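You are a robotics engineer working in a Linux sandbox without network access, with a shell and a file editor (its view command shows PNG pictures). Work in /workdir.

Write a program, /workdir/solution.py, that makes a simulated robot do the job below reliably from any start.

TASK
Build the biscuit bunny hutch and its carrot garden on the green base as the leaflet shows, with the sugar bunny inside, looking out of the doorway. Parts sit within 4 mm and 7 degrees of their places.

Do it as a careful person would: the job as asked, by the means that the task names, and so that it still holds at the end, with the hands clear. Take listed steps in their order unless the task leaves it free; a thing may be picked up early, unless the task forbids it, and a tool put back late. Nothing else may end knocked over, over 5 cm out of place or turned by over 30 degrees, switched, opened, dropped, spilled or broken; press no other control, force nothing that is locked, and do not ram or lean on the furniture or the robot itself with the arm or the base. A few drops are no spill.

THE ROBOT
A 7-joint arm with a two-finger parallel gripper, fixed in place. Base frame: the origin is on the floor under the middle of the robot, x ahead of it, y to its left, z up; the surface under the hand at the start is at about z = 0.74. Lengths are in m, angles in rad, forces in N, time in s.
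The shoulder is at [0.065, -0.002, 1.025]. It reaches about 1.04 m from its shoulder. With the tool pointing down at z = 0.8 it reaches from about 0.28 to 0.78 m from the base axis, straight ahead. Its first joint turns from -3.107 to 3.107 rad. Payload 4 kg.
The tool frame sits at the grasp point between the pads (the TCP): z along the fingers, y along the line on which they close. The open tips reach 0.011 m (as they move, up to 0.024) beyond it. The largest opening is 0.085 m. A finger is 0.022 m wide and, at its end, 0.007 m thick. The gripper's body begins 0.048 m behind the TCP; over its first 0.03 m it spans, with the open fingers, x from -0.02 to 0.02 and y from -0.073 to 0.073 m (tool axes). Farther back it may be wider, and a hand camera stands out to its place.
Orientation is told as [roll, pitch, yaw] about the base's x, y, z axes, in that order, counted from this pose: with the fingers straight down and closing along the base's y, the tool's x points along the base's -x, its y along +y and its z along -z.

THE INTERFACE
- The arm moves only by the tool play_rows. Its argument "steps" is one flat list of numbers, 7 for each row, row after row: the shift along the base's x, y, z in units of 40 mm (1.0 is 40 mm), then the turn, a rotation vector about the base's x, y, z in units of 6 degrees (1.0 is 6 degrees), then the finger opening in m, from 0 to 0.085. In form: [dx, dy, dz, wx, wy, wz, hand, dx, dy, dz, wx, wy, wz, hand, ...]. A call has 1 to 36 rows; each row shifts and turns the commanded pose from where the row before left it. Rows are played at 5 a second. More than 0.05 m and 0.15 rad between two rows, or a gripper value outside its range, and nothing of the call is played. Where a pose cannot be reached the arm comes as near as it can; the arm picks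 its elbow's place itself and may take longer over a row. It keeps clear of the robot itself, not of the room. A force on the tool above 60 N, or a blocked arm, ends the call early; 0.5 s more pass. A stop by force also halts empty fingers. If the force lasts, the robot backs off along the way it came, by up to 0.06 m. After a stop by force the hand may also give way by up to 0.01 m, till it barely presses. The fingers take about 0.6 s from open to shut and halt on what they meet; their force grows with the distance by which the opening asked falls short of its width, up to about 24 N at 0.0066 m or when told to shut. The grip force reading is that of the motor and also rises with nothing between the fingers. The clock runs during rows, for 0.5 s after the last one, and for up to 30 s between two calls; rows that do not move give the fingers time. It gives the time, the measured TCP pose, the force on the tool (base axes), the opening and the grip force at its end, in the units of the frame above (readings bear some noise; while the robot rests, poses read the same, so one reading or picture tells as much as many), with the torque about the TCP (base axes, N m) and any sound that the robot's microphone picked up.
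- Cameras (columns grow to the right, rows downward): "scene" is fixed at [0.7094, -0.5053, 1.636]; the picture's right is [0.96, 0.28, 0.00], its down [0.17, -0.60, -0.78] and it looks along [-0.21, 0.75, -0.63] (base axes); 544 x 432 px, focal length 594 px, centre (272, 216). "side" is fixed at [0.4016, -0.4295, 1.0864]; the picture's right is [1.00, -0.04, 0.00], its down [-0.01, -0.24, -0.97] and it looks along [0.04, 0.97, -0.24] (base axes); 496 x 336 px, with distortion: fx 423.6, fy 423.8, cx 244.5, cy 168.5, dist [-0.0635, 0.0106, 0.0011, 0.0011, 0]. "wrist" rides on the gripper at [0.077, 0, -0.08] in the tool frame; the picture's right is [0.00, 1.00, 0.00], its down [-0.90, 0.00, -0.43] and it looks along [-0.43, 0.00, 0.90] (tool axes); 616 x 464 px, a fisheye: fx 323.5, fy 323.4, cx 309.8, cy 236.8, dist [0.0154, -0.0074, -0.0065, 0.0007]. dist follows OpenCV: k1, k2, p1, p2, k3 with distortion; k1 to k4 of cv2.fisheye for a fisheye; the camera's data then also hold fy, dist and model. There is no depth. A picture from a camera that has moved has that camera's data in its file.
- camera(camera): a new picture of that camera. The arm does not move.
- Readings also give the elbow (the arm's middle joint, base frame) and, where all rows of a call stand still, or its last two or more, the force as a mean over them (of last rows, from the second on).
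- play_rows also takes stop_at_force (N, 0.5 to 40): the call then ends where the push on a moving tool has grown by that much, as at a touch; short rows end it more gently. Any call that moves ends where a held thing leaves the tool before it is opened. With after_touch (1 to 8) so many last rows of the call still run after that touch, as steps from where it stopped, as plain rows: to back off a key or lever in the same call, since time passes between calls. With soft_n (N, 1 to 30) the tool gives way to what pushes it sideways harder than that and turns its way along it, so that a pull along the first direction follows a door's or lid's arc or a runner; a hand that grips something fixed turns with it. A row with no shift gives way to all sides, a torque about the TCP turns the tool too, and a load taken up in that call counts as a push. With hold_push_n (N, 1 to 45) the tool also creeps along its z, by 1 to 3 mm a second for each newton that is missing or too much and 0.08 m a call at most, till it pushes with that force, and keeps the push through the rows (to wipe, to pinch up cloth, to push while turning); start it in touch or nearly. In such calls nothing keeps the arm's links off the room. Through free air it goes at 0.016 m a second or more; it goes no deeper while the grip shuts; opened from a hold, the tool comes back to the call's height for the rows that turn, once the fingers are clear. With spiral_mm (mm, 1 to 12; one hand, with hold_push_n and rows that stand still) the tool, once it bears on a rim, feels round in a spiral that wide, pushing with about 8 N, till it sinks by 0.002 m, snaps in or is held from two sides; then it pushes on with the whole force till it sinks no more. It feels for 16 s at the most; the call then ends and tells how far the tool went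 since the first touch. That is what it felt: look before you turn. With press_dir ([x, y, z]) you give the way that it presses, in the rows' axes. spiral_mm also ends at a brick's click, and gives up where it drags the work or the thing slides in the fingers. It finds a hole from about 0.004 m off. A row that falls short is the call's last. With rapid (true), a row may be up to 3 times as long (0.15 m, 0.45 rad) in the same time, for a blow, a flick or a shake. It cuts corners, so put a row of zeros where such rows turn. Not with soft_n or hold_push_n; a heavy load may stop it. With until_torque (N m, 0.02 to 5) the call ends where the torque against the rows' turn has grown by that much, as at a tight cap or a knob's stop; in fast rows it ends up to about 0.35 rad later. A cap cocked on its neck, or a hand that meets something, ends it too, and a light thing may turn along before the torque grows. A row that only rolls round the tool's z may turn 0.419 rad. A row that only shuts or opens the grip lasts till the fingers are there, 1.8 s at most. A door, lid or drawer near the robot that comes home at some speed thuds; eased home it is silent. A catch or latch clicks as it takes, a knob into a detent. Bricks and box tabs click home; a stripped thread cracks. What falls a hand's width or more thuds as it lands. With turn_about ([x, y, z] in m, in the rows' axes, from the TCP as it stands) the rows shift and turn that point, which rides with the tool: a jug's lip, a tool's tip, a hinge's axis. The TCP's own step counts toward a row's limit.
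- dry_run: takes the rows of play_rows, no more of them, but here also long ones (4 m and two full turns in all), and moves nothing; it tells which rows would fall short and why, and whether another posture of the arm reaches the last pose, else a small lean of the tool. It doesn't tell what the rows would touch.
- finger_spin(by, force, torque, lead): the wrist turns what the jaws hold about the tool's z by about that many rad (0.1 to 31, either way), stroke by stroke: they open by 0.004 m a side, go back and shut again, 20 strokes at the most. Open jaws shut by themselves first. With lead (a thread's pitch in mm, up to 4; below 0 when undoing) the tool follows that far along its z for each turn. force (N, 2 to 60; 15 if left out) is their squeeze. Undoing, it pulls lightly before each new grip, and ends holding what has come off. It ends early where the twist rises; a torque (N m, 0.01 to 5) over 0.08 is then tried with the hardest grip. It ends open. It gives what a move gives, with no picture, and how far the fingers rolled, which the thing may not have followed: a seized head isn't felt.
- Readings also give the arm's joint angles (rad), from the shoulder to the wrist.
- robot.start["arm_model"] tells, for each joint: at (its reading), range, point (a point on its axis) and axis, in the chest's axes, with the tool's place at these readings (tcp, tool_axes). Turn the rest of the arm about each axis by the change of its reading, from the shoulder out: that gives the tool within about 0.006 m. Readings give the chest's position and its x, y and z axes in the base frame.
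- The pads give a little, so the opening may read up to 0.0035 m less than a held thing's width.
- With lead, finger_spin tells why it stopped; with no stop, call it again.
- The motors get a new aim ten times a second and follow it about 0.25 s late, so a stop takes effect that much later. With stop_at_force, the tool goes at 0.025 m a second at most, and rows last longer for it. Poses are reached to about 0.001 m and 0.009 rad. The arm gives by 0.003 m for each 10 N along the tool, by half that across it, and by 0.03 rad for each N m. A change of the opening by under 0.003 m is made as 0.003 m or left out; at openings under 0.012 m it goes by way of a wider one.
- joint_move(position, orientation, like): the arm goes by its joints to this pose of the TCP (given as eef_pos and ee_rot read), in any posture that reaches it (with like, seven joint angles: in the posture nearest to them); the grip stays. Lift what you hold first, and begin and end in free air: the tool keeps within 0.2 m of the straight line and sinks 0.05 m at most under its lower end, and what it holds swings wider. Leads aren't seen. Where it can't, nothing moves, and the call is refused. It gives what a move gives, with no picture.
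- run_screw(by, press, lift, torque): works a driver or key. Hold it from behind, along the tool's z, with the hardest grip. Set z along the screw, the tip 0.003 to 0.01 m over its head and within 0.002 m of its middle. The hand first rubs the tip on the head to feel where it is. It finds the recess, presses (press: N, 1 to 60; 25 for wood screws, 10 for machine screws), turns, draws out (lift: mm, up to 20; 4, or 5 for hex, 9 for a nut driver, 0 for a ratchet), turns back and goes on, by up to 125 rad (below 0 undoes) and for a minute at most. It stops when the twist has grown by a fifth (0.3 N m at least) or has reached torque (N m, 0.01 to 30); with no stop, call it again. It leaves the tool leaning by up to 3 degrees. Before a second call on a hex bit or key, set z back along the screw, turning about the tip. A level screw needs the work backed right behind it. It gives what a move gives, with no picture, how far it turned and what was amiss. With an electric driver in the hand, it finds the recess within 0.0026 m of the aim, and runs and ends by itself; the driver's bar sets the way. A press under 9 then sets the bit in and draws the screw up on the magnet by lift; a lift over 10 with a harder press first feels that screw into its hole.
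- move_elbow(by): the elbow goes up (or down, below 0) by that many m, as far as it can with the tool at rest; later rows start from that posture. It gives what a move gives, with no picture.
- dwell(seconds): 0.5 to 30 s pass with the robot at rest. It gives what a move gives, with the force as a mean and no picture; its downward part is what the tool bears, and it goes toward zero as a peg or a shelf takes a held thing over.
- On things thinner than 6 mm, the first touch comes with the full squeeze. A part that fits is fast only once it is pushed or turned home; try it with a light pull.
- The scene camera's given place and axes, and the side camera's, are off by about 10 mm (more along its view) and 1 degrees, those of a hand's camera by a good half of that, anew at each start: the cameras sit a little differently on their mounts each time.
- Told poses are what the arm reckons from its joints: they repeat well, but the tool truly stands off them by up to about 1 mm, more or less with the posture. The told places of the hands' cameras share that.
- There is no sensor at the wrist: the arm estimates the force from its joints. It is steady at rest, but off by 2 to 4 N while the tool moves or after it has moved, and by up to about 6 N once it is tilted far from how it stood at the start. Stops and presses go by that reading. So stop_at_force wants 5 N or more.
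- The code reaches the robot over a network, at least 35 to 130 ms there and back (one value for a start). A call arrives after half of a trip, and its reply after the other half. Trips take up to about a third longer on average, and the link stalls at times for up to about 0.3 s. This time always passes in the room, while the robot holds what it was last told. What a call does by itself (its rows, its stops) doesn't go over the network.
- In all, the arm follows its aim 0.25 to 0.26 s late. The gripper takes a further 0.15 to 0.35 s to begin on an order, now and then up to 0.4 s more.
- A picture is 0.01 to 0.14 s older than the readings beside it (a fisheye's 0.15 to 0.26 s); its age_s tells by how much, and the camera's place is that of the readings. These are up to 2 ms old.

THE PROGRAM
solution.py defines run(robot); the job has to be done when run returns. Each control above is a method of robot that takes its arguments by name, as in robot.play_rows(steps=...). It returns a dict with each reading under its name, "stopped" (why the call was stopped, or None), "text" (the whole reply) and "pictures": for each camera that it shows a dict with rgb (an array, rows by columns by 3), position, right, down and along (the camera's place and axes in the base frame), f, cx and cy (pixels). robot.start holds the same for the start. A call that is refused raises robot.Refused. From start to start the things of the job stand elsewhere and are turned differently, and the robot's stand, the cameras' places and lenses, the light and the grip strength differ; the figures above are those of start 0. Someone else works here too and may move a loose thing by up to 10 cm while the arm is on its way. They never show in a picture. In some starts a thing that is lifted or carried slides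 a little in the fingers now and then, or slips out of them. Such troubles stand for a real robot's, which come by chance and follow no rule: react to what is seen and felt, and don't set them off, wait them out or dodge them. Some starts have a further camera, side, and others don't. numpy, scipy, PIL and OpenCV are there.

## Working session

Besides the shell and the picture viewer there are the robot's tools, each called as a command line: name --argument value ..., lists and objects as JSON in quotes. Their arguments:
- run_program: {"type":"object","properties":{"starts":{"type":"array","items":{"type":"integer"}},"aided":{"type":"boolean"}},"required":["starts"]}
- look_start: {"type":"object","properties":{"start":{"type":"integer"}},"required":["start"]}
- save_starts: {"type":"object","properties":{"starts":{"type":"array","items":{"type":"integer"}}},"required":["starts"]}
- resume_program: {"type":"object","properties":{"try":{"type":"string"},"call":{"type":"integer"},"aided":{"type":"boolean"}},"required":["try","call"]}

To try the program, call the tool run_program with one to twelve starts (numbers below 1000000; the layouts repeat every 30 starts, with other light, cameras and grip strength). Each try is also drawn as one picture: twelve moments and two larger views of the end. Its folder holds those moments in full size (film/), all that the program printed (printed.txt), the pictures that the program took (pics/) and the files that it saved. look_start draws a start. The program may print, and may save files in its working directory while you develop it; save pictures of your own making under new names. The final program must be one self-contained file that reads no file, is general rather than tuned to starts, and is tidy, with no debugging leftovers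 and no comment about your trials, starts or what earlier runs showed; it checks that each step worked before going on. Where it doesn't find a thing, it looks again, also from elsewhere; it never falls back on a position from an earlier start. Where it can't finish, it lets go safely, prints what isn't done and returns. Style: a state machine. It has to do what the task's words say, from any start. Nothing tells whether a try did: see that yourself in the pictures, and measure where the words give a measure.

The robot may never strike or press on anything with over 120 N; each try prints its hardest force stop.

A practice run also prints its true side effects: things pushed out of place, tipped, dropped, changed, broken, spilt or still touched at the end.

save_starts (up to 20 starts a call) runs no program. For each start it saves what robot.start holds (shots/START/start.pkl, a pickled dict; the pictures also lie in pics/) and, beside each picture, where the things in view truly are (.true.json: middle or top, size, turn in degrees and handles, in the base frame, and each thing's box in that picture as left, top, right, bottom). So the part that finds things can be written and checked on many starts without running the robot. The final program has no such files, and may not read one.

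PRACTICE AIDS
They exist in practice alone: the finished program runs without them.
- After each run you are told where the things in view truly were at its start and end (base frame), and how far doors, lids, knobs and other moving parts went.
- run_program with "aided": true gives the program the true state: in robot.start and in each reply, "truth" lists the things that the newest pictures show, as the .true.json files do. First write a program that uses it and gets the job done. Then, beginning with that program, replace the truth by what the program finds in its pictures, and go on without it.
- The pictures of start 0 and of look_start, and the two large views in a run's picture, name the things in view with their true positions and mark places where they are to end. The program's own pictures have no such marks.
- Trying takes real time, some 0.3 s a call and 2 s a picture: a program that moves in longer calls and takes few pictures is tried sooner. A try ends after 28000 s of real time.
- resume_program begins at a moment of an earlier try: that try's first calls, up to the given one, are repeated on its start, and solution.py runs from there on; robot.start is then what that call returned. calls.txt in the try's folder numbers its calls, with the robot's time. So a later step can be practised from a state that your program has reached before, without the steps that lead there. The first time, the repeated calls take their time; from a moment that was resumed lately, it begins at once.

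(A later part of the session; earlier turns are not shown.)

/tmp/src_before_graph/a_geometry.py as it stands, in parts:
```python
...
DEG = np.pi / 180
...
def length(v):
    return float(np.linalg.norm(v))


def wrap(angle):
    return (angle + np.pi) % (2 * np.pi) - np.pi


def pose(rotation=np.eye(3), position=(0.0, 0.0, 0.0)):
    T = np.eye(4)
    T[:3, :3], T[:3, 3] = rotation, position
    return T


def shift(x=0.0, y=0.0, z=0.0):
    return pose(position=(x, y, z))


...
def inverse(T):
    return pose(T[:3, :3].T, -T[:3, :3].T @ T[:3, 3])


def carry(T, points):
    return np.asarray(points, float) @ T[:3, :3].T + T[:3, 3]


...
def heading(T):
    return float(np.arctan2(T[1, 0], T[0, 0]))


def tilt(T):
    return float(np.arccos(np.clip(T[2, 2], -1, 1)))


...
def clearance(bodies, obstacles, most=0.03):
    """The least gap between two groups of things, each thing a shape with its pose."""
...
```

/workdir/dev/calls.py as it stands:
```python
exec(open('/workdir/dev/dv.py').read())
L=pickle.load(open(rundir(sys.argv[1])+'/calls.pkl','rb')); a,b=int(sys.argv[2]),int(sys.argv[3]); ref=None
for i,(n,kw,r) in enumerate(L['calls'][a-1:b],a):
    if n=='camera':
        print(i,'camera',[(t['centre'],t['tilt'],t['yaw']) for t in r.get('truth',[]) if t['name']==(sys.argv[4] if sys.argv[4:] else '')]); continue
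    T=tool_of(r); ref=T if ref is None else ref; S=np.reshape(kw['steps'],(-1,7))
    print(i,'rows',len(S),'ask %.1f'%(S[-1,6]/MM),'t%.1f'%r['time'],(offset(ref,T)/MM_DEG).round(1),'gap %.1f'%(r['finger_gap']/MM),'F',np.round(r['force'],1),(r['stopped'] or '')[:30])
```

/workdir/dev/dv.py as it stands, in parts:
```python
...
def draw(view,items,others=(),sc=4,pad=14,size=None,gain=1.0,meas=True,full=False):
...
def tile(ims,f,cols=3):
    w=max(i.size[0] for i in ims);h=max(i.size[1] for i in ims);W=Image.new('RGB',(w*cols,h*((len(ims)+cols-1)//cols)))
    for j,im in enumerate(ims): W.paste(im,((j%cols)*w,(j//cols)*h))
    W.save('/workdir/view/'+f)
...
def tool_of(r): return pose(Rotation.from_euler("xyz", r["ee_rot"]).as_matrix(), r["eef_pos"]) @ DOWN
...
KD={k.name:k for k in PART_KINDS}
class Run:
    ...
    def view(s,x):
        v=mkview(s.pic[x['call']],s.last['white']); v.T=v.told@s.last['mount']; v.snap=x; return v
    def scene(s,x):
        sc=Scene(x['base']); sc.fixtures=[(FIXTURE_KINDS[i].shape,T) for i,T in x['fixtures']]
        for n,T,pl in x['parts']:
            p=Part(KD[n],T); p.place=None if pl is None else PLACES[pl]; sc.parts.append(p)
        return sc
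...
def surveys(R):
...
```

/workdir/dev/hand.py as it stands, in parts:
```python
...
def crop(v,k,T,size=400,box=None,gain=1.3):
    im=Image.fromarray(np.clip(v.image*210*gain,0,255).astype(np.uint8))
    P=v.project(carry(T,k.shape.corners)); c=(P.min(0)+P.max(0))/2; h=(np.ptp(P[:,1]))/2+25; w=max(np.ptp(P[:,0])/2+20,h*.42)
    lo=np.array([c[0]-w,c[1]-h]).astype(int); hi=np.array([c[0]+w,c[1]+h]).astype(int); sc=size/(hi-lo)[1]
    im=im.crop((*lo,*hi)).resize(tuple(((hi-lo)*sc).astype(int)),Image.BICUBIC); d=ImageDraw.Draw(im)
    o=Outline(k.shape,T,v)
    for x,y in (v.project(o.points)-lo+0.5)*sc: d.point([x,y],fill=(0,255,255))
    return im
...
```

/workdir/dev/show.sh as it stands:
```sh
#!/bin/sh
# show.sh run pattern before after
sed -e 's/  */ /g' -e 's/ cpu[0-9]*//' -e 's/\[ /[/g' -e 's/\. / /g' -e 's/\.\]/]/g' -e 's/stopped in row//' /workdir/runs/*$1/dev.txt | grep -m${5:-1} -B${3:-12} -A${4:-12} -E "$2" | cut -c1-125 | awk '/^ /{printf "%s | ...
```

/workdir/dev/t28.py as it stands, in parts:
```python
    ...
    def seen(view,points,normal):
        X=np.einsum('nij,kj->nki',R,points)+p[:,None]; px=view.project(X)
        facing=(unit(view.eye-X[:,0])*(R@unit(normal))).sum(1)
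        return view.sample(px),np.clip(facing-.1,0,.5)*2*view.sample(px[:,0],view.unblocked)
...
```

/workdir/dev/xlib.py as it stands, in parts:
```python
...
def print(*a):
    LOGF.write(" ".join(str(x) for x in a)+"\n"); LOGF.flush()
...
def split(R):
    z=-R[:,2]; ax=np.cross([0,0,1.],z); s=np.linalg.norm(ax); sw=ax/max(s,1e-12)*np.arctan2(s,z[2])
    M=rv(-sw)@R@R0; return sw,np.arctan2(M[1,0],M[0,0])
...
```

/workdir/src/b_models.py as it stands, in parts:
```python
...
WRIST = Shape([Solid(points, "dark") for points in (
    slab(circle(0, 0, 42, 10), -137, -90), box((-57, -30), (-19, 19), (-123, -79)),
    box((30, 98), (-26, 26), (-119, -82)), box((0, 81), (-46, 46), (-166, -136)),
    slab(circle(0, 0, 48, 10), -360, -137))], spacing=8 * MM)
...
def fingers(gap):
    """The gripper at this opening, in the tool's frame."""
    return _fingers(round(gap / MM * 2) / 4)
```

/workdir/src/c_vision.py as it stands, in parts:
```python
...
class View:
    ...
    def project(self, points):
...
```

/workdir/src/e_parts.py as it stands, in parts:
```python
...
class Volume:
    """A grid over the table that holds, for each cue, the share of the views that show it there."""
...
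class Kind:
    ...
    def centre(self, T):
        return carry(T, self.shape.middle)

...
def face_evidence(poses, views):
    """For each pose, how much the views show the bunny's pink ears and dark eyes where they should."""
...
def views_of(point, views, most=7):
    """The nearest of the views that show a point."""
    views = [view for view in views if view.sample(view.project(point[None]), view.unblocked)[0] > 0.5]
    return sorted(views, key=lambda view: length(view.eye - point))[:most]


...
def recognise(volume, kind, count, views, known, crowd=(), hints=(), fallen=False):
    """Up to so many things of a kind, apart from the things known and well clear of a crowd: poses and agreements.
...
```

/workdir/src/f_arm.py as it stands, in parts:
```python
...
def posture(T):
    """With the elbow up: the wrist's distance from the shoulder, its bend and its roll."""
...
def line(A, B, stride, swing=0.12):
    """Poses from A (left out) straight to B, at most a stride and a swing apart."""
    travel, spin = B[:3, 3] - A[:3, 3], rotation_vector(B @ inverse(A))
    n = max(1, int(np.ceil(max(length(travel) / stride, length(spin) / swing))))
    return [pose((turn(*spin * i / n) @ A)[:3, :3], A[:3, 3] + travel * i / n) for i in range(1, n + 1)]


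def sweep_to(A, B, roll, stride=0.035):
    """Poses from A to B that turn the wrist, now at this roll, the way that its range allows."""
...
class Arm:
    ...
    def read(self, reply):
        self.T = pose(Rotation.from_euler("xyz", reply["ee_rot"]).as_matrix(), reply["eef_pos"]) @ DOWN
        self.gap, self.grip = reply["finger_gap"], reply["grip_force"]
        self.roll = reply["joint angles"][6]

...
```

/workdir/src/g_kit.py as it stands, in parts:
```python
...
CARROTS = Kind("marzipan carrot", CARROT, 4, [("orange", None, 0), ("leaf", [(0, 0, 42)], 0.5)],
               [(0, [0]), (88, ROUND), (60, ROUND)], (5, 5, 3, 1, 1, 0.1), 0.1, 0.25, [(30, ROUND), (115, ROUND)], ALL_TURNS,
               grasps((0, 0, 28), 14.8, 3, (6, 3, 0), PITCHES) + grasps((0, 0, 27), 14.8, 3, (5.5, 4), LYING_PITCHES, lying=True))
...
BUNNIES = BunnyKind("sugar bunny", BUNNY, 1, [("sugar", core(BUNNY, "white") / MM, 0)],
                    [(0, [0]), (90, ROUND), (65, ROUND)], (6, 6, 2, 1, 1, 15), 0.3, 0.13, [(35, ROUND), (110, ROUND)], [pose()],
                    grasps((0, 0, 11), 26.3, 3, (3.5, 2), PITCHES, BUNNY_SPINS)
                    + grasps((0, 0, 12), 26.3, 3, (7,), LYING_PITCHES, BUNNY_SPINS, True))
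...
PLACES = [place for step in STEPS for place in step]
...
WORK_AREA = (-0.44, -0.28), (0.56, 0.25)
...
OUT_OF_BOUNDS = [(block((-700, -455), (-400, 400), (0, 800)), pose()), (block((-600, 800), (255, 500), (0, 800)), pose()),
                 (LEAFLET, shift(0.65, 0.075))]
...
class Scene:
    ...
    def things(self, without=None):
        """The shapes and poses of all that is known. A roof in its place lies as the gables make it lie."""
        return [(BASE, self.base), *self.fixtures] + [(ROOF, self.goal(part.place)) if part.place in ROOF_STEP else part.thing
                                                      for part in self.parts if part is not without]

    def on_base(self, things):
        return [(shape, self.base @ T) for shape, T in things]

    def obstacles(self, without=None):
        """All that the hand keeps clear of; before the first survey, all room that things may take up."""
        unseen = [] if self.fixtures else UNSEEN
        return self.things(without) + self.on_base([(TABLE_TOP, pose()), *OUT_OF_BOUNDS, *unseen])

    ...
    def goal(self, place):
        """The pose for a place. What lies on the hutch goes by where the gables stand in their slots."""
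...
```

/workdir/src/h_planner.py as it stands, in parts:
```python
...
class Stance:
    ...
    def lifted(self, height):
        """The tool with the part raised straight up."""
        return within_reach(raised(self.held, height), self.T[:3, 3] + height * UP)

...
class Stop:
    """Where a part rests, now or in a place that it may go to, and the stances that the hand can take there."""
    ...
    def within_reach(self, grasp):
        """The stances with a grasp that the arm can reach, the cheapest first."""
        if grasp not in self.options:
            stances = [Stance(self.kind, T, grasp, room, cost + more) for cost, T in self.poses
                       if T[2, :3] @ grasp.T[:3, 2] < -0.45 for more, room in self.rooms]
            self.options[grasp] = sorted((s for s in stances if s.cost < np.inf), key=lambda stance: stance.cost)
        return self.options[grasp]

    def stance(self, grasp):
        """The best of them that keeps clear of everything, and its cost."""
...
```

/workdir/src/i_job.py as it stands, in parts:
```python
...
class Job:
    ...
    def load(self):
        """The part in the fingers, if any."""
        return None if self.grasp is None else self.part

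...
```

```bash
cd /workdir && cat > dev/t50.py <<'E'
exec(open('/workdir/dev/dv.py').read())
import os,re,collections
rows=collections.defaultdict(list)
for d in sorted(glob.glob('/workdir/runs/01[5-9]*')+glob.glob('/workdir/runs/02*')):
    if not os.path.exists(d+'/calls.pkl'): continue
    L=pickle.load(open(d+'/calls.pkl','rb')); C=L['calls']; S=[x for x in L['snaps'] if x['what']=='state']
    for a,b in zip(S,S[1:]):
        if a['state'] in('carry_over','recover') and a['part'] is not False and a['part'] is not None:
            r=C[a['call']-1]
            if r[0]!='play_rows' or not isinstance(r[2],dict): continue
            ask=r[1]['steps'][-1]*1e3
            rows[(a['state'],a['parts'][a['part']][0],round(ask,1))].append((r[2]['finger_gap']*1e3,r[2]['grip_force'],d[-3:]))
        elif a['state']=='recover':
            r=C[b['call']-1]
            if r[0]!='play_rows' or not isinstance(r[2],dict): continue
            ask=r[1]['steps'][-1]*1e3
            rows[('empty','',round(ask,1))].append((r[2]['finger_gap']*1e3,r[2]['grip_force'],d[-3:]))
for k,v in sorted(rows.items()):
    g=np.array([x[:2] for x in v]); print(k,len(v),'gap',np.percentile(g[:,0],[0,10,50,100]).round(1),'grip',np.percentile(g[:,1],[0,10,50,100]).round(1), [x for x in sorted(v)[:3] if k[2]<4 and (x[0]<4.5)])
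E
python dev/t50.py | cut -c1-250; python dev/calls.py 020_start227 196 206 "doorway gable"; python - <<'E'
import pickle
L=pickle.load(open('/workdir/runs/020_start227/calls.pkl','rb'))
for i in (186,194,196,197,198,199,200,201):
    r=L['calls'][i][2]; print(i+1,r.get('joint angles'))
print(L['calls'][199][2]['text'])
print([(j['range']) for j in L['start']['arm_model']['joints']] if 'joints' in L['start']['arm_model'] else L['start']['arm_model'])
E
```

```text
('carry_over', 'biscuit roof', 12.3) 43 gap [13.9 14.4 14.8 15. ] grip [ 3.7  4.5  6.2 11.9] []
('carry_over', 'biscuit wall', 2.8) 54 gap [5.3 5.9 6.4 6.9] grip [ 8.8 14.  25.  40.5] []
('carry_over', 'biscuit wall', 54.5) 1 gap [57.1 57.1 57.1 57.1] grip [8.5 8.5 8.5 8.5] []
('carry_over', 'doorway gable', 2.5) 20 gap [4.  4.7 6.1 6.8] grip [12.3 13.5 23.8 38.9] [(4.0, 38.9, 't21'), (4.1000000000000005, 38.9, '121')]
('carry_over', 'marzipan carrot', 11.8) 76 gap [13.9 14.  14.4 14.9] grip [ 5.   5.6  7.8 12.7] []
('carry_over', 'sugar bunny', 23.3) 28 gap [25.1 25.2 25.3 25.7] grip [ 3.3  4.3  6.6 12.2] []
('carry_over', 'sugar fence', 3.0) 33 gap [6.7 6.7 6.8 7. ] grip [10.3 12.6 26.6 41.3] []
('carry_over', 'wafer roll', 11.6) 21 gap [11.5 11.8 12.  12.5] grip [0.6 0.7 1.2 2.3] []
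('carry_over', 'window gable', 2.5) 32 gap [3.1 4.7 5.8 6.8] grip [ 8.9 15.4 26.6 41. ] [(3.1, 39.6, '222'), (4.3, 41.0, '121')]
('empty', '', 2.8) 1 gap [2.8 2.8 2.8 2.8] grip [0. 0. 0. 0.] [(2.8, 0.0, '227')]
('empty', '', 11.8) 2 gap [11.2 11.2 11.4 11.5] grip [0.1 0.1 0.2 0.2] []
('empty', '', 12.3) 2 gap [11.9 12.  12.2 12.4] grip [0. 0. 0. 0.] []
('empty', '', 22.0) 2 gap [22. 22. 22. 22.] grip [0. 0. 0. 0.] []
('empty', '', 23.3) 2 gap [22.8 22.8 23.  23.2] grip [0.1 0.1 0.1 0.1] []
('empty', '', 27.1) 1 gap [27.1 27.1 27.1 27.1] grip [0.1 0.1 0.1 0.1] []
('empty', '', 27.6) 2 gap [27.6 27.6 27.7 27.8] grip [0.  0.  0.  0.1] []
('empty', '', 27.7) 1 gap [27.5 27.5 27.5 27.5] grip [0.1 0.1 0.1 0.1] []
('empty', '', 28.0) 1 gap [28. 28. 28. 28.] grip [0.2 0.2 0.2 0.2] []
('empty', '', 29.2) 1 gap [29.3 29.3 29.3 29.3] grip [0.1 0.1 0.1 0.1] []
('empty', '', 29.5) 4 gap [29.6 29.6 29.6 29.7] grip [0.  0.  0.  0.1] []
('empty', '', 29.6) 3 gap [29.6 29.6 29.7 29.7] grip [0.1 0.1 0.2 0.2] []
('empty', '', 30.0) 2 gap [29.9 29.9 30.  30. ] grip [0.  0.  0.  0.1] []
('empty', '', 30.1) 3 gap [29.9 29.9 30.  30.1] grip [0.  0.  0.1 0.1] []
('empty', '', 40.8) 2 gap [40.7 40.7 40.8 40.8] grip [0. 0. 0. 0.] []
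('empty', '', 41.5) 1 gap [41.8 41.8 41.8 41.8] grip [0.1 0.1 0.1 0.1] []
('recover', 'doorway gable', 19.5) 13 gap [19.6 19.6 19.6 19.6] grip [0.  0.  0.1 0.2] []
('recover', 'marzipan carrot', 11.8) 8 gap [14.3 14.4 14.5 14.9] grip [ 5.6  7.7  9.4 11.8] []
('recover', 'sugar bunny', 85.0) 1 gap [85.7 85.7 85.7 85.7] grip [0.6 0.6 0.6 0.6] []
('recover', 'window gable', 2.5) 1 gap [3.1 3.1 3.1 3.1] grip [38.5 38.5 38.5 38.5] [(3.1, 38.5, '222')]
196 rows 36 ask 14.8 t392.5 [0. 0. 0. 0. 0. 0.] gap 14.8 F [0.7 0.  0.8] 
197 rows 4 ask 85.0 t394.7 [-0.1 -0.1 -0.1  0.   0.   0. ] gap 85.1 F [ 0.7 -0.1  0.9] 
198 camera [([0.269, 0.678, 0.792], 0, -43.0)]
199 rows 4 ask 19.5 t397.2 [-0.1 -0.1 -0.1  0.   0.   0. ] gap 19.6 F [0.7 0.  0.9] 
200 rows 20 ask 19.5 t400.7 [-61.6  25.5 -18.8  -0.2   0.2 -54.5] gap 19.6 F [ 0.8 -1.5 -0.7] 
201 rows 9 ask 19.5 t402.0 [-61.4  27.6 -27.4  -0.2   0.3 -53.9] gap 19.6 F [-0.7 -0.7 -1.4] 
202 rows 13 ask 19.5 t402.8 [-61.5  28.8 -36.2  -0.2   0.2 -53.4] gap 19.6 F [-0.6 -2.1  0.8] 
203 rows 9 ask 19.5 t404.1 [-61.6  29.8 -44.6   0.1   0.1 -53.1] gap 19.6 F [ 1.  -0.5 -1.1] 
204 rows 11 ask 19.5 t404.9 [-61.6  31.2 -51.6   0.1   0.1 -52.6] gap 19.6 F [ 1.6 -2.2  0.7] 
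205 rows 9 ask 19.5 t406.1 [-61.4  32.9 -59.8   0.1   0.1 -52.1] gap 19.6 F [ 1.3 -1.5  0.5] 
206 rows 10 ask 19.5 t407.1 [-61.8  33.6 -66.9   0.4  -0.3 -51.7] gap 19.6 F [-0.7  0.3 -0.6] 
187 None
195 None
197 [1.134, 1.267, -0.937, 0.417, -2.269, -1.611, 2.494]
198 None
199 [1.134, 1.267, -0.937, 0.417, -2.269, -1.611, 2.494]
200 [0.913, 1.407, -1.801, 0.922, -1.562, -1.843, 3.06]
201 [0.913, 1.393, -1.801, 0.913, -1.569, -1.852, 3.056]
202 [0.913, 1.379, -1.805, 0.902, -1.578, -1.862, 3.054]
time: 400.7
eef_pos: [0.2408, 0.6108, 0.8835]
ee_rot: [0.002, 0.009, -1.372]
force: [0.8, -1.5, -0.7]
wrist_torque: [0.24, 0.14, 0.07]
finger_gap: 0.0196
grip_force: 0.1
joint angles: [0.913, 1.407, -1.801, 0.922, -1.562, -1.843, 3.06]
elbow: [0.324, 0.3191, 1.0998]
out of reach, approached as far as the arm can: row 12 (row 12: joint 7 at its end (1 is at the shoulder); short by 0.0 m and 0.122 rad)
joints allow a turn about the tool's z of: [6.109, 0.0]
chest position: [-0.0, 0.0001, 1.0249]
chest axes: [[1.0, 0.0, 0.0], [0.0, 1.0, 0.0], [0.0, 0.0, 1.0]]
{'at': [1.12696, 0.30753, -0.01902, 1.51704, 0.00524, 1.31755, 1.99404], 'range': [[-3.05433, 3.05433], [-2.19911, 2.19911], [-3.05433, 3.05433], [0.03491, 2.53073], [-3.05433, 3.05433], [-2.04204, 2.04204], [-3.05433, 3.05433]], 'point': [[0.06, 0.0, -0.1284], [0.0649, -0.0023, 0.0], [0.098, 0.0525, 0.2005], [0.1195, 0.1126, 0.401], [0.1968, 0.2991, 0.3487], [0.2388, 0.3927, 0.3221], [0.2385, 0.3927, 0.1547]], 'axis': [[0.0, 0.0, 1.0], [-0.9031, 0.4295, 0.0], [-0.13, -0.2734, -0.9531], [-0.9107, 0.413, 0.0058], [-0.3984, -0.8822, 0.2511], [-0.9113, 0.4118, 0.0007], [0.0008, 0.0002, 1.0]], 'slides': [False, False, False, False, False, False, False], 'tcp': [0.2384, 0.3927, 0.0126], 'tool_axes': [[-1.0, 0.0012, 0.0008], [0.0012,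 1.0, -0.0002], [-0.0008, -0.0002, -1.0]]}
```

```bash
cd /workdir && cat > dev/t51.py <<'E'
exec(open('/workdir/dev/dv.py').read())
import os
for d in sorted(glob.glob('/workdir/runs/019*')+glob.glob('/workdir/runs/02*')):
    L=pickle.load(open(d+'/calls.pkl','rb')); C=L['calls']
    J=np.array([r['joint angles']+[posture(tool_of(r))[2],posture(tool_of(r))[1],i+1] for n,k,r in C for i in [0] if n=='play_rows' and isinstance(r,dict)])
    print(d[-12:],'j3',J[:,2].min(),J[:,2].max(),'j5',J[:,4].min(),J[:,4].max(),'j6',J[:,5].min(),'roll err %.2f'%np.abs(wrap(J[:,6]-J[:,7])).max())
L=pickle.load(open('/workdir/runs/020_start227/calls.pkl','rb'))
for i in (164,165,167,169,172,173,178,184,190,195):
    n,k,r=L['calls'][i]
    if n=='play_rows': print(i+1,r['joint angles'],np.round(posture(tool_of(r)),2))
E
python dev/t51.py
```

```text
s/019_start0 j3 -1.052 1.143 j5 -1.269 0.951 j6 0.382 roll err 2.39
019_start121 j3 -1.009 0.433 j5 -0.503 0.976 j6 0.0 roll err 1.10
019_start123 j3 -0.243 1.1 j5 -1.197 0.581 j6 0.11 roll err 0.94
019_start136 j3 -1.497 -0.265 j5 -0.035 1.609 j6 0.065 roll err 2.46
019_start142 j3 -0.227 1.4 j5 -1.616 0.895 j6 0.117 roll err 1.94
019_start144 j3 -0.733 1.199 j5 -1.395 0.627 j6 0.253 roll err 0.67
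s/019_start2 j3 -0.794 0.764 j5 -1.073 0.763 j6 -0.178 roll err 1.48
/019_start20 j3 -0.283 1.255 j5 -1.342 0.293 j6 0.572 roll err 0.71
/019_start21 j3 -0.218 1.414 j5 -1.267 1.222 j6 0.297 roll err 0.85
s/019_start7 j3 -1.62 1.105 j5 -1.325 1.494 j6 -0.147 roll err 1.03
s/019_start9 j3 -1.185 0.684 j5 -0.894 1.346 j6 -0.353 roll err 0.87
020_start213 j3 -0.469 1.126 j5 -1.168 0.623 j6 0.131 roll err 1.31
020_start214 j3 -1.154 0.834 j5 -0.791 1.056 j6 0.206 roll err 0.80
020_start215 j3 -1.667 0.869 j5 -1.684 1.478 j6 0.169 roll err 3.05
020_start216 j3 -1.723 0.6 j5 -0.59 1.478 j6 0.384 roll err 1.05
020_start218 j3 -1.299 1.0 j5 -1.091 1.342 j6 0.229 roll err 0.94
020_start220 j3 -1.232 0.492 j5 -1.689 1.056 j6 0.209 roll err 3.13
020_start221 j3 -1.414 0.572 j5 -0.066 1.363 j6 -0.541 roll err 1.06
020_start222 j3 -1.705 0.827 j5 -0.784 1.524 j6 0.372 roll err 0.88
020_start223 j3 -1.428 1.079 j5 -1.162 1.059 j6 0.286 roll err 0.90
020_start224 j3 -1.033 1.127 j5 -1.002 0.997 j6 0.269 roll err 0.89
020_start225 j3 -1.119 0.86 j5 -1.051 1.091 j6 0.03 roll err 2.04
020_start227 j3 -2.033 0.834 j5 -2.588 0.721 j6 -2.063 roll err 2.98
166 [0.838, 0.606, -0.55, 1.714, 0.614, 0.761, 2.114] [0.48 0.66 2.5 ]
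173 [0.953, 0.689, 0.089, 1.641, -0.56, 0.838, -0.386] [ 0.51  0.81 -0.45]
174 [-0.01, 1.072, -0.853, 1.911, -0.415, 0.379, 1.958] [0.43 0.91 2.67]
179 [0.084, 1.162, -0.848, 1.878, -0.405, 0.291, 1.958] [0.44 0.88 2.72]
185 [0.857, 0.539, -0.063, 2.086, -2.398, 0.124, 0.168] [ 0.38 -0.15 -3.14]
191 [1.251, 0.831, 0.405, 1.854, -2.58, 0.225, -0.883] [ 0.45 -0.22 -2.75]
196 [1.134, 1.267, -0.937, 0.415, -2.269, -1.611, 2.494] [ 0.72  1.52 -0.46]
```

```bash
cd /workdir && dev/show.sh 020_start225 "cannot be taken" 8 16 | cut -c1-330; dev/show.sh 020_start220 "no clear way" 6 10 | cut -c1-330; cat dev/t30.py | head -30
```

```text
find_base [0] t0:
survey [3] t3: stock fix 11112 able:2 able:1 wall:1,1 ence:1,1,1 roof:1,1 roll:2 rrot:2,2,2,3 unny:15 door [1.0, 0.0] |
choose [30] t49:
locate sugar bunny [30] t49: fit bunny 0.14 0.12 [-0.3 -0.2 -1 0.7 -0.2 8.4] err [-3 -1 -15] y170 t89/0 face 0.0 |
approach [36] t76: SETBACK the sugar bunny cannot be taken |
choose [36] t76: SETBACK there is no sugar bunny to be had |
survey [36] t76: base 0.84 19918 [0 0 0 0 0 -0.1] | stock fix 11112 able:2 able:1 wall:2,1 ence:1,1,1 roof:1,2 roll:2 rrot:2,2,2,3 unny:19 door [1.0, 0.0] |
choose [63] t132:
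locate sugar bunny [63] t132: fit bunny 0.14 0.13 [-1.6 -0.3 -1.5 -2.5 1.3 5.4] err [-6 -1 -18] y176 t84/0 face -0.0 |
approach [69] t158: SETBACK the sugar bunny cannot be taken |
choose [69] t158: SETBACK there is no sugar bunny to be had |
survey [69] t158: base 0.85 19910 [0 0 -0.1 0 0 0 ] | stock fix 11112 able:2 able:1 wall:1,1 ence:1,1,1 roof:1,1 roll:2 rrot:1,2,2,3 unny:2 door [1.0, 0.0] |
choose [96] t215:

approach [482] t962: plan 0.0+0.0 to a carrot slant 0/0 lean 0.0/0.0 open 28 roll 1.4/-0.8 | fit carrot 0.44 0.43 [-0.1 0.4 -0.4 0.3 0.1 0 ] err [1 0 2] y0 t0/0  |
pick [485] t968: gap 14.5 grip 8.6 |
carry_over [494] t981: SETBACK there is no clear way |
recover [494] t981:
carry_over [495] t984: held err [0 -1 1] y0 t0/1 | base 0.68 1395 [0.5 0.1 -0.1 0 0 0 ] |
put [498] t993: put False [0.5 -0.1 1.3] |
release [502] t999:
check [505] t1004: fit carrot 0.26 0.26 [-0.2 0 0.2 0.3 0.8 0 ] err [0 -1 0] y0 t1/0  | off a carrot [-0.1 0 0.2 0.8] |
exec(open('/workdir/dev/dv.py').read())
sys.path.insert(0,'/workdir'); from tools_truth import truth as TR
def truth_scene(i):
    tr=TR(i); B=tpose([t for t in tr if t['name']=='garden base'][0]); sc=Scene(B)
    for t in tr:
        if t['name'] in KD:
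            T=truth_pose(t); k=KD[t['name']]
            if t['tilt']>20:
                T=shift(*t['centre'])@turn(z=(t['yaw'])*DEG)@turn(x=t['tilt']*DEG)@shift(*-k.shape.middle)
            sc.parts.append(Part(k,T))
    g=[p for p in sc.parts if p.kind is WINDOW_GABLES][0].T; f=[p for p in sc.parts if p.kind is FENCES][0].T
    sc.fixtures=[(LEAFLET,B@shift(.01,.09)),(FIXTURE_KINDS[1].shape,g@shift(0,-.075,-.004)),(FIXTURE_KINDS[2].shape,f@shift(0,-.083,-.004)),(FIXTURE_KINDS[3].shape,B@shift(0,-.148,0))]+[(BOTTLE,B@shift(u,v)) for u,v in((.443,.026),(.443,-.093))]
    return sc
def route(sc,p,pl):
    s=''
    for hop in range(4):
        a,to=plan_route(sc,p,pl)
        if a is None: return s+'NONE'
        b,c=Stop(sc,p,to).stance(a.grasp)
        if to is not pl or a.cost+c>2 or hop: s+='>%s%d/%d'%('' if to is pl else to.name[-2:],180-tilt(a.held)/DEG+.5,180-tilt(b.held)/DEG+.5)+('l%d'%(max(a.lean,b.lean)/DEG+.5) if a.lean or b.lean else '')
        p.T=sc.goal(to)
        if to is pl: return s
    return s+'LOOP'
if __name__=='__main__':
  for i in map(int,sys.argv[1:]) if sys.argv[1:] else range(30):
    sc=truth_scene(i); s='%2d '%i; t0=time.time()
    for pl in PLACES:
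        p=[p for p in sc.parts if p.kind is pl.kind and not p.place][0]; r=route(sc,p,pl)
        if r: s+='%s%s '%(pl.kind.name[-4:],r)
        p.T=sc.goal(pl); p.place=pl
```

```bash
cd /workdir && cat > dev/t52.py <<'E'
exec(open('/workdir/dev/dv.py').read())
R=Run(sys.argv[1]); S=surveys(R); name=sys.argv[3] if sys.argv[3:] else 'sugar bunny'; K=KD[name]
views,after=S[int(sys.argv[2])]
sc=R.scene(after); sc.parts=[p for p in sc.parts if p.kind is not K or p.place is not None]
tr=[t for v in views for t in v.truth if t['name']==name]; print({(tuple(t['centre']),t['tilt'],t['yaw']) for t in tr})
vol=Volume(sc.base,*WORK_AREA,views,[p.thing for p in sc.parts])
for fallen in (False,True):
    recognise(vol,K,K.count,views,sc.things(),sc.on_base(OUT_OF_BOUNDS),(),fallen)
    print(fallen,[(a,s,(K.centre(T)*1e3).round().tolist(),round(tilt(T)/DEG),round(heading(T)/DEG), round(float(face_evidence(T[None],views)[0]),1) if K is BUNNIES else '') for a,T,s in recognise.log[:8]])
c=np.array(tr[0]['centre']); vs=views_of(c,views)[:6]
T=recognise.log[0][1] if recognise.log else shift(*c)
tile([draw(v,[(K.shape,T)],size=300,pad=25) for v in vs],'a.png')
E
python dev/t52.py 020_start225 0
```

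```text
{((0.284, 0.285, 0.77), 0, -172.0)}
False [(np.float64(0.28), np.float32(0.75), [563.0, 310.0, 762.0], 93, 55, 0.0), (np.float64(0.28), np.float32(0.73), [540.0, 280.0, 765.0], 78, 52, 0.0), (np.float64(0.28), np.float32(0.73), [565.0, 305.0, 768.0], 72, 48, 0.0), (np.float64(0.26), np.float32(0.75), [540.0, 284.0, 761.0], 86, 65, 0.0), (np.float64(0.2), np.float32(0.78), [281.0, 283.0, 755.0], 89, -2, 0.0), (np.float64(0.2), np.float32(0.76), [282.0, 295.0, 770.0], 0, -45, -0.1), (np.float64(0.2), np.float32(0.73), [548.0, 315.0, 761.0], 90, -125, 0.0), (np.float64(0.17), np.float32(0.77), [279.0, 289.0, 769.0], 56, -25, 0.0)]
True [(np.float64(0.28), np.float32(0.75), [563.0, 310.0, 762.0], 93, 55, 0.0), (np.float64(0.28), np.float32(0.74), [567.0, 305.0, 763.0], 108, 57, 0.0), (np.float64(0.28), np.float32(0.73), [540.0, 280.0, 765.0], 78, 52, 0.0), (np.float64(0.28), np.float32(0.73), [565.0, 305.0, 768.0], 72, 48, 0.0), (np.float64(0.26), np.float32(0.75), [540.0, 284.0, 761.0], 86, 65, 0.0), (np.float64(0.26), np.float32(0.74), [541.0, 279.0, 762.0], 109, 55, 0.0), (np.float64(0.2), np.float32(0.78), [281.0, 283.0, 755.0], 89, -2, 0.0), (np.float64(0.2), np.float32(0.76), [282.0, 295.0, 770.0], 0, -45, -0.1)]
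```

View /workdir/view/a.png

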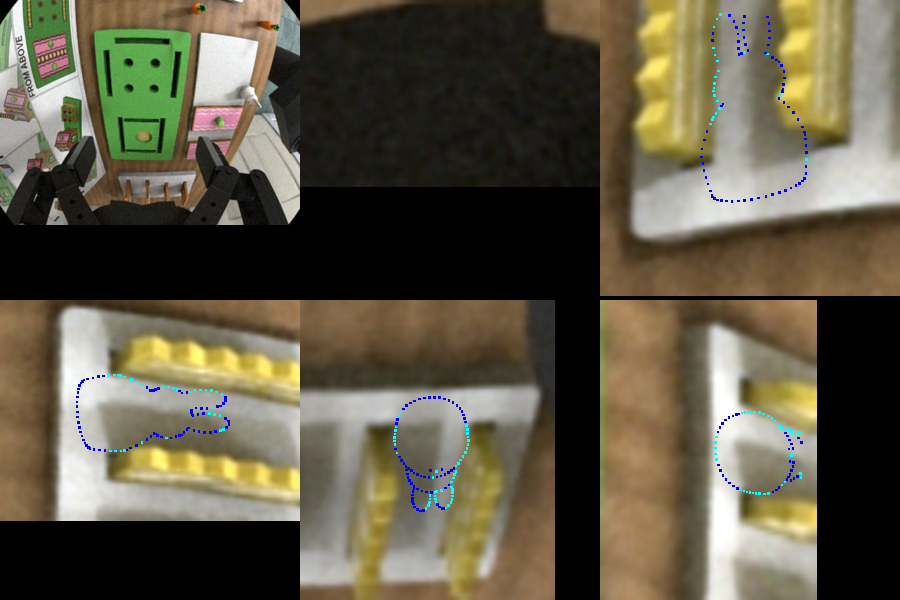

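```bash
cd /workdir && grep -E -B3 "no clear way" runs/020_start220/dev.txt runs/020_start223/dev.txt | sed -e 's/.*dev.txt.//' | cut -c1-110 | tr '\n' '|' | sed 's/--|/\n/g' | cut -c1-330; cat > dev/t53.py <<'E'
exec(open('/workdir/dev/dv.py').read())
R=Run(sys.argv[1]); S=[x for x in R.snaps if x['what']=='state']
for a,b in zip(S,S[1:]):
    if b['state']=='recover' and a['state']=='carry_over' and a['call']==b['call']:
        sc=R.scene(a); p=sc.parts[a['part']]; B=inverse(sc.base)
        print(a['call'],'tool',(carry(B,a['tool'][:3,3])*1e3).round(),[(q.kind.name[-4:],(carry(B,q.centre)*1e3).round().tolist(),round(tilt(q.T)/DEG)) for q in sc.parts if q.place is None and q.kind is CARROTS])
        shapes=[(fingers(a['gap']),a['tool']),(WRIST,a['tool']),(p.kind.shape,a['tool']@inverse(a['grasp']))]
        print([(i,j,round(clearance([s],[o])*1e3,1)) for i,s in enumerate(shapes) for j,o in enumerate(sc.obstacles(p)) if clearance([s],[o])<0.012])
E
python dev/t53.py 020_start220 | cut -c1-300;python dev/t53.py 020_start223 | cut -c1-300
```

```text
pick  [485] t968 cpu87|   gap 14.5 grip 8.6|carry_over  [494] t981 cpu87|   SETBACK there is no clear way|
pick  [512] t1026 cpu94|   gap 14.5 grip 9.6|carry_over  [521] t1038 cpu94|   SETBACK there is no clear way|recover  [521] t1038 cpu95|carry_over  [522] t1041 cpu95|   SETBACK there is no clear way|recover  [522] t1041 cpu95|carry_over  [523] t1044 cpu95|   SETBACK there is no clear way|recover  [523] t1044 cpu96|carry_over  [52
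pick  [393] t792 cpu62|   gap 14.3 grip 5.4|carry_over  [402] t805 cpu62|   SETBACK there is no clear way|
494 tool [  31. -228.   78.] [('rrot', [319.0, -184.0, 25.0], 1), ('rrot', [31.0, -228.0, 25.0], 0)]
[]
521 tool [ 317. -191.   75.] [('rrot', [318.0, -185.0, 24.0], 0)]
[]
522 tool [ 317. -191.  115.] [('rrot', [318.0, -185.0, 24.0], 0)]
[]
523 tool [ 318. -190.  155.] [('rrot', [318.0, -185.0, 24.0], 0)]
[]
524 tool [ 317. -191.  195.] [('rrot', [318.0, -185.0, 24.0], 0)]
[]
525 tool [ 317. -191.  234.] [('rrot', [318.0, -185.0, 24.0], 0)]
[]
402 tool [ 332. -141.   77.] [('rrot', [331.0, -141.0, 24.0], 0), ('rrot', [338.0, 82.0, 24.0], 1)]
[]
```

```bash
cd /workdir && cat > dev/t54.py <<'E'
exec(open('/workdir/dev/dv.py').read())
R=Run(sys.argv[1]); S=[x for x in R.snaps if x['what']=='state']
for a,b in zip(S,S[1:]):
    if b['state']=='recover' and a['state']=='carry_over' and a['call']==b['call']:
        sc=R.scene(a); p=sc.parts[a['part']]; g=[g for g in p.kind.grasps if np.allclose(g.T,a['grasp'])][0]
        pl=PLACES[a['place']]; st=Stop(sc,p,pl).stance(g)[0]; goal=st.lifted(pl.depth+.016); start=a['tool']
        roll=[c[2] for c in R.L['calls'][:a['call']] if c[0]=='play_rows'][-1]['joint angles'][6]
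        shapes=[(fingers(a['gap']),pose()),(WRIST,pose()),(p.kind.shape,inverse(g.T))]; obs=sc.obstacles(p)
        gap=lambda poses: clearance([(shape, T @ mount) for T in poses for shape, mount in shapes], obs, 0.02)
        print(a['call'],roll,np.round(posture(start),2),np.round(posture(goal),2),gap([start]),gap([goal]))
        top=max(start[2,3],goal[2,3])
        for rise in (0,.06,.2):
            A, B = (within_reach(shift(0,0,top + rise - T[2, 3]) @ T) for T in (start, goal))
            way=line(start,A,.025)+[within_reach(T) for T in sweep_to(A,B,roll)]+line(B,goal,.025)
            print('  ',rise,len(way),max(abs(posture(T)[1]) for T in way),[round(gap([T])*1e3) for T in way])
        break
E
python dev/t54.py 020_start220 | cut -c1-300;python dev/t54.py 020_start223 | cut -c1-300
```

```text
494 0.796 [0.38 0.55 1.44] [ 0.62  1.08 -0.79] 0.02 0.013036662528847276
   0 21 1.0768534517352177 [20, 17, 5, -5, -15, -25, -35, -45, -53, -52, -53, -44, -35, -27, -22, -16, -10, -3, 4, 13, 13]
   0.06 25 1.2105280010852475 [20, 20, 20, 20, 20, 20, 13, 0, -7, -17, -28, -38, -38, -37, -29, -23, -19, -16, -10, -3, 5, 13, 13, 13, 13]
   0.2 37 1.5942033245923202 [20, 20, 20, 20, 20, 20, 20, 20, 20, 20, 20, 20, 20, 20, 20, 20, 20, 20, 16, 5, -3, -3, -2, 8, 17, 20, 20, 20, 20, 18, 11, 10, 13, 13, 13, 13, 13]
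402 -1.555 [ 0.52  0.82 -2.18] [0.63 1.1  1.5 ] 0.02 0.013314932759753928
   0 35 1.0987127937846852 [20, 20, 19, 11, 5, -3, -8, -15, -23, -26, -8, -17, -20, -23, -25, -27, -25, -23, -20, -15, -6, -25, -3, -6, -8, -10, -10, -10, -9, -7, -3, 1, 7, 13, 13]
   0.06 39 1.2320610922304973 [20, 20, 20, 20, 20, 17, 12, 6, -2, -7, -5, -6, -8, -17, -20, -21, -20, -23, -21, -20, -20, -16, -6, -11, -3, -6, -8, -10, -11, -10, -9, -7, -4, 1, 6, 13, 13, 13, 13]
   0.2 50 1.6205309223128377 [20, 20, 20, 20, 20, 20, 20, 20, 20, 20, 20, 20, 20, 20, 20, 20, 20, 13, 8, 4, -1, -3, -3, -3, -3, -3, -2, -1, 5, 10, 12, 15, 17, 19, 20, 20, 20, 20, 20, 20, 20, 20, 20, 16, 13, 13, 13, 13, 13, 13]
```

```bash
cd /workdir && cat > dev/t55.py <<'E'
exec(open('/workdir/dev/dv.py').read())
ims=[]
for run in sys.argv[1:]:
    R=Run(run); S=[x for x in R.snaps if x['what']=='state']; seen=[]
    for a,b in zip(S,S[1:]):
        if a['state']=='approach' and b['state']=='choose' and a['call']==b['call']:
            sc=R.scene(a); p=sc.parts[a['part']]; B=inverse(sc.base)
            v=R.view([x for x in R.views if x['call']<=a['call']][-2])
            t=min([t for t in v.truth if t['name']==p.kind.name],key=lambda t:length(t['centre']-p.centre))
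            if any(length(p.centre-c)<.02 for c in seen) or length(t['centre']-p.centre)>.012: continue
            seen.append(p.centre)
            st=Stop(sc,p); n=[(len(st.within_reach(g))>0,st.stance(g)[0] is not None) for g in p.kind.grasps]
            print(run[-3:],a['call'],p.kind.name,(carry(B,p.centre)*1e3).round(),'axis',(B@p.T)[:3,2],'err',((p.centre-t['centre'])*1e3).round(),t['tilt'],'grasps',np.sum(n,0),len(n))
            ims.append(draw(v,[p.thing],size=300,pad=60))
tile(ims,'a.png')
E
python dev/t55.py 020_start214 020_start218 020_start221 020_start225 019_start142
```

```text
214 285 biscuit wall [-21.  -4.  37.] axis [-0.02  0.2  -0.98] err [-2. -1. -0.] 78 grasps [4 0] 61
221 551 marzipan carrot [45.  1. 24.] axis [0.56 0.83 0.02] err [1. 0. 0.] 90 grasps [35  0] 61
221 609 marzipan carrot [ 20. -74.   8.] axis [-1.    0.03 -0.01] err [0. 0. 1.] 90 grasps [44  0] 61
225 565 marzipan carrot [211.  -1.  22.] axis [-0.94  0.35  0.  ] err [0. 0. 1.] 90 grasps [46  0] 61
142 327 marzipan carrot [ 61. -77.   8.] axis [ 0.99 -0.11  0.01] err [0. 0. 1.] 90 grasps [46  0] 61
```

View /workdir/view/a.png

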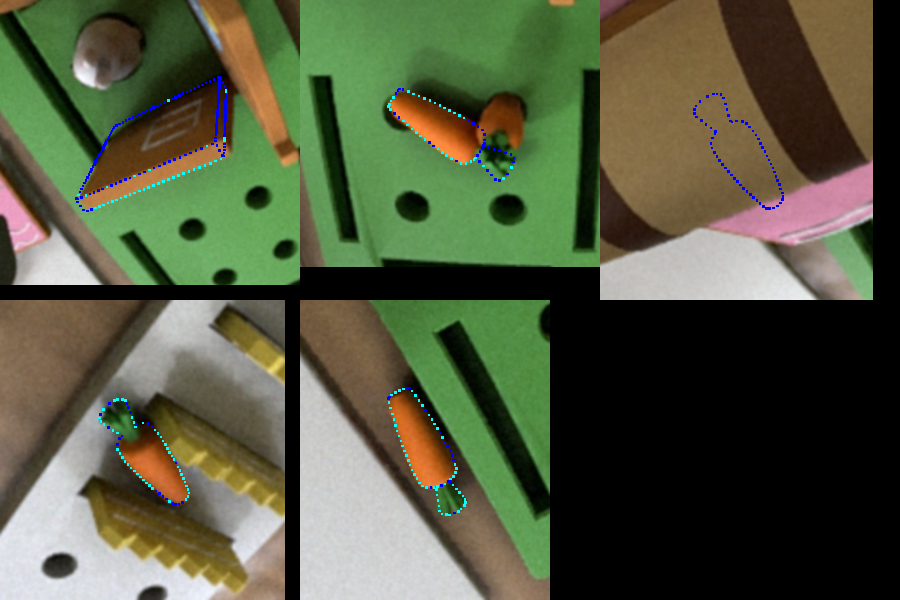

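```bash
cd /workdir && cat > dev/t56.py <<'E'
exec(open('/workdir/dev/dv.py').read())
ims=[]
for arg in sys.argv[1:]:
    run,name=arg.split(':')[:2]; name=[k for k in KD if name in k][0]
    R=Run(run); views,after=surveys(R)[int(arg.split(':')[2]) if arg.count(':')>1 else -1]; sc=R.scene(after); B=inverse(sc.base)
    ts={tuple(t['centre']):t for v in views for t in v.truth if t['name']==name}
    t=max(ts.values(),key=lambda t:min([length(p.centre-t['centre']) for p in sc.parts if p.kind.name==name and p.place is not None]+[9]))
    c=np.array(t['centre']); print(run,name,(carry(B,c)*1e3).round(),t['tilt'],t['yaw'],t.get('foot_top_z'))
    for v in views_of(c,views)[:3:2]+views_of(c,views)[1:2]:
        u=v.project(c[None])[0]; r=min(.075/length(v.eye-c)*323,150)
        ims.append(Image.fromarray(np.clip(v.image*210,0,255).astype(np.uint8)).crop((u[0]-r,u[1]-r,u[0]+r,u[1]+r)).resize((240,240),Image.BICUBIC))
tile(ims,'a.png',6 if len(ims)>3 else 3)
E
python dev/t56.py 020_start216:roof 020_start224:roll 020_start218:bunny 020_start227:wall:1
```

```text
020_start216 biscuit roof [ -93. -173.   17.] 142 -156.0 [0.727, 0.786]
020_start224 wafer roll [-39. -10. 103.] 32 145.0 [0.83, 0.855]
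020_start218 sugar bunny [245.  58.  40.] 0 -93.0 [0.754, 0.805]
020_start227 biscuit wall [-114. -147.   35.] 90 14.0 [0.745, 0.803]
```

View /workdir/view/a.png

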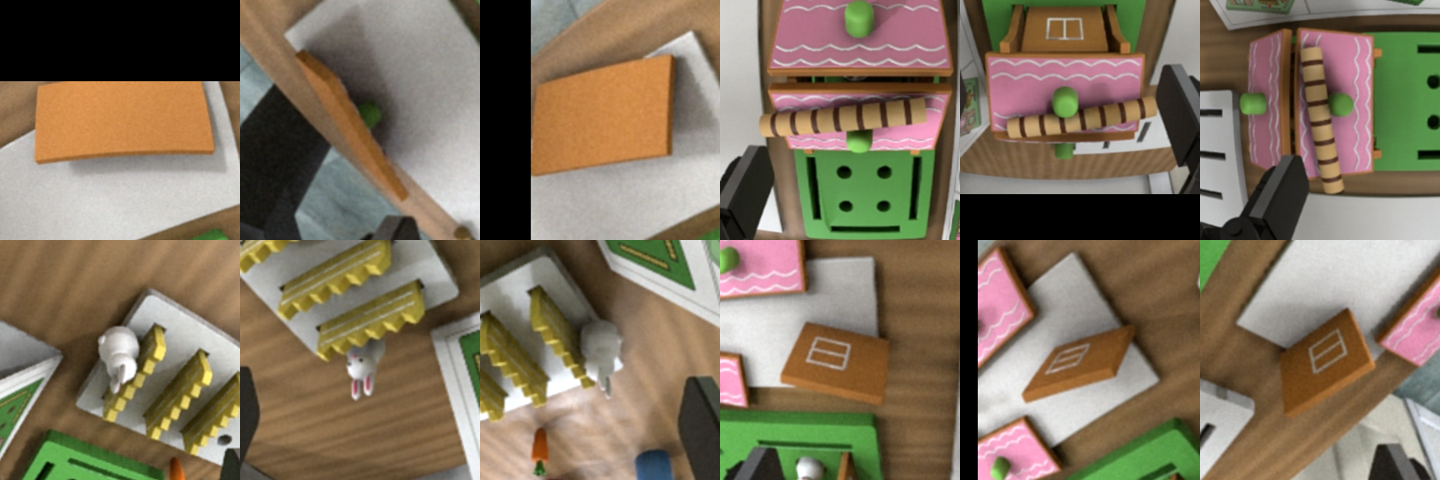

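```bash
cd /workdir && cat dev/ed.py; for r in runs/019* runs/020*; do grep -m1 "stock" $r/dev.txt | sed 's/.*unny:\([0-9,?]*\).*/\1/' | tr '\n' ' '; done; echo; python - <<'E'
import pickle
L=pickle.load(open('/workdir/runs/020_start227/calls.pkl','rb'))
print(L['start']['joint angles'], L['start']['eef_pos'], L['start'].keys())
E
```

```text
import glob
def sub(f,a,b,n=1):
    f=glob.glob('/workdir/src/%s_*.py'%f)[0] if len(f)==1 else f
    s=open(f).read(); assert s.count(a)>=1,(f,a); assert n==0 or s.count(a)==1,('many',f,a); open(f,'w').write(s.replace(a,b))
def between(f,a,b,new):
    f=glob.glob('/workdir/src/%s_*.py'%f)[0] if len(f)==1 else f
    s=open(f).read(); i=s.index(a); j=s.index(b,i+1) if b else len(s); open(f,'w').write(s[:i]+new+s[j:])
2 2 2 1 6 2 0 2 1 2 5 4 2 2 2 1 2 2 2 3 2 15 2 
[1.127, 0.307, -0.019, 1.517, 0.005, 1.318, 1.993] [0.2385, 0.3927, 1.0374] dict_keys(['stopped', 'text', 'time', 'eef_pos', 'ee_rot', 'force', 'wrist_torque', 'finger_gap', 'grip_force', 'joint angles', 'elbow', 'chest position', 'chest axes', 'truth', 'pictures', 'arm_model'])
```

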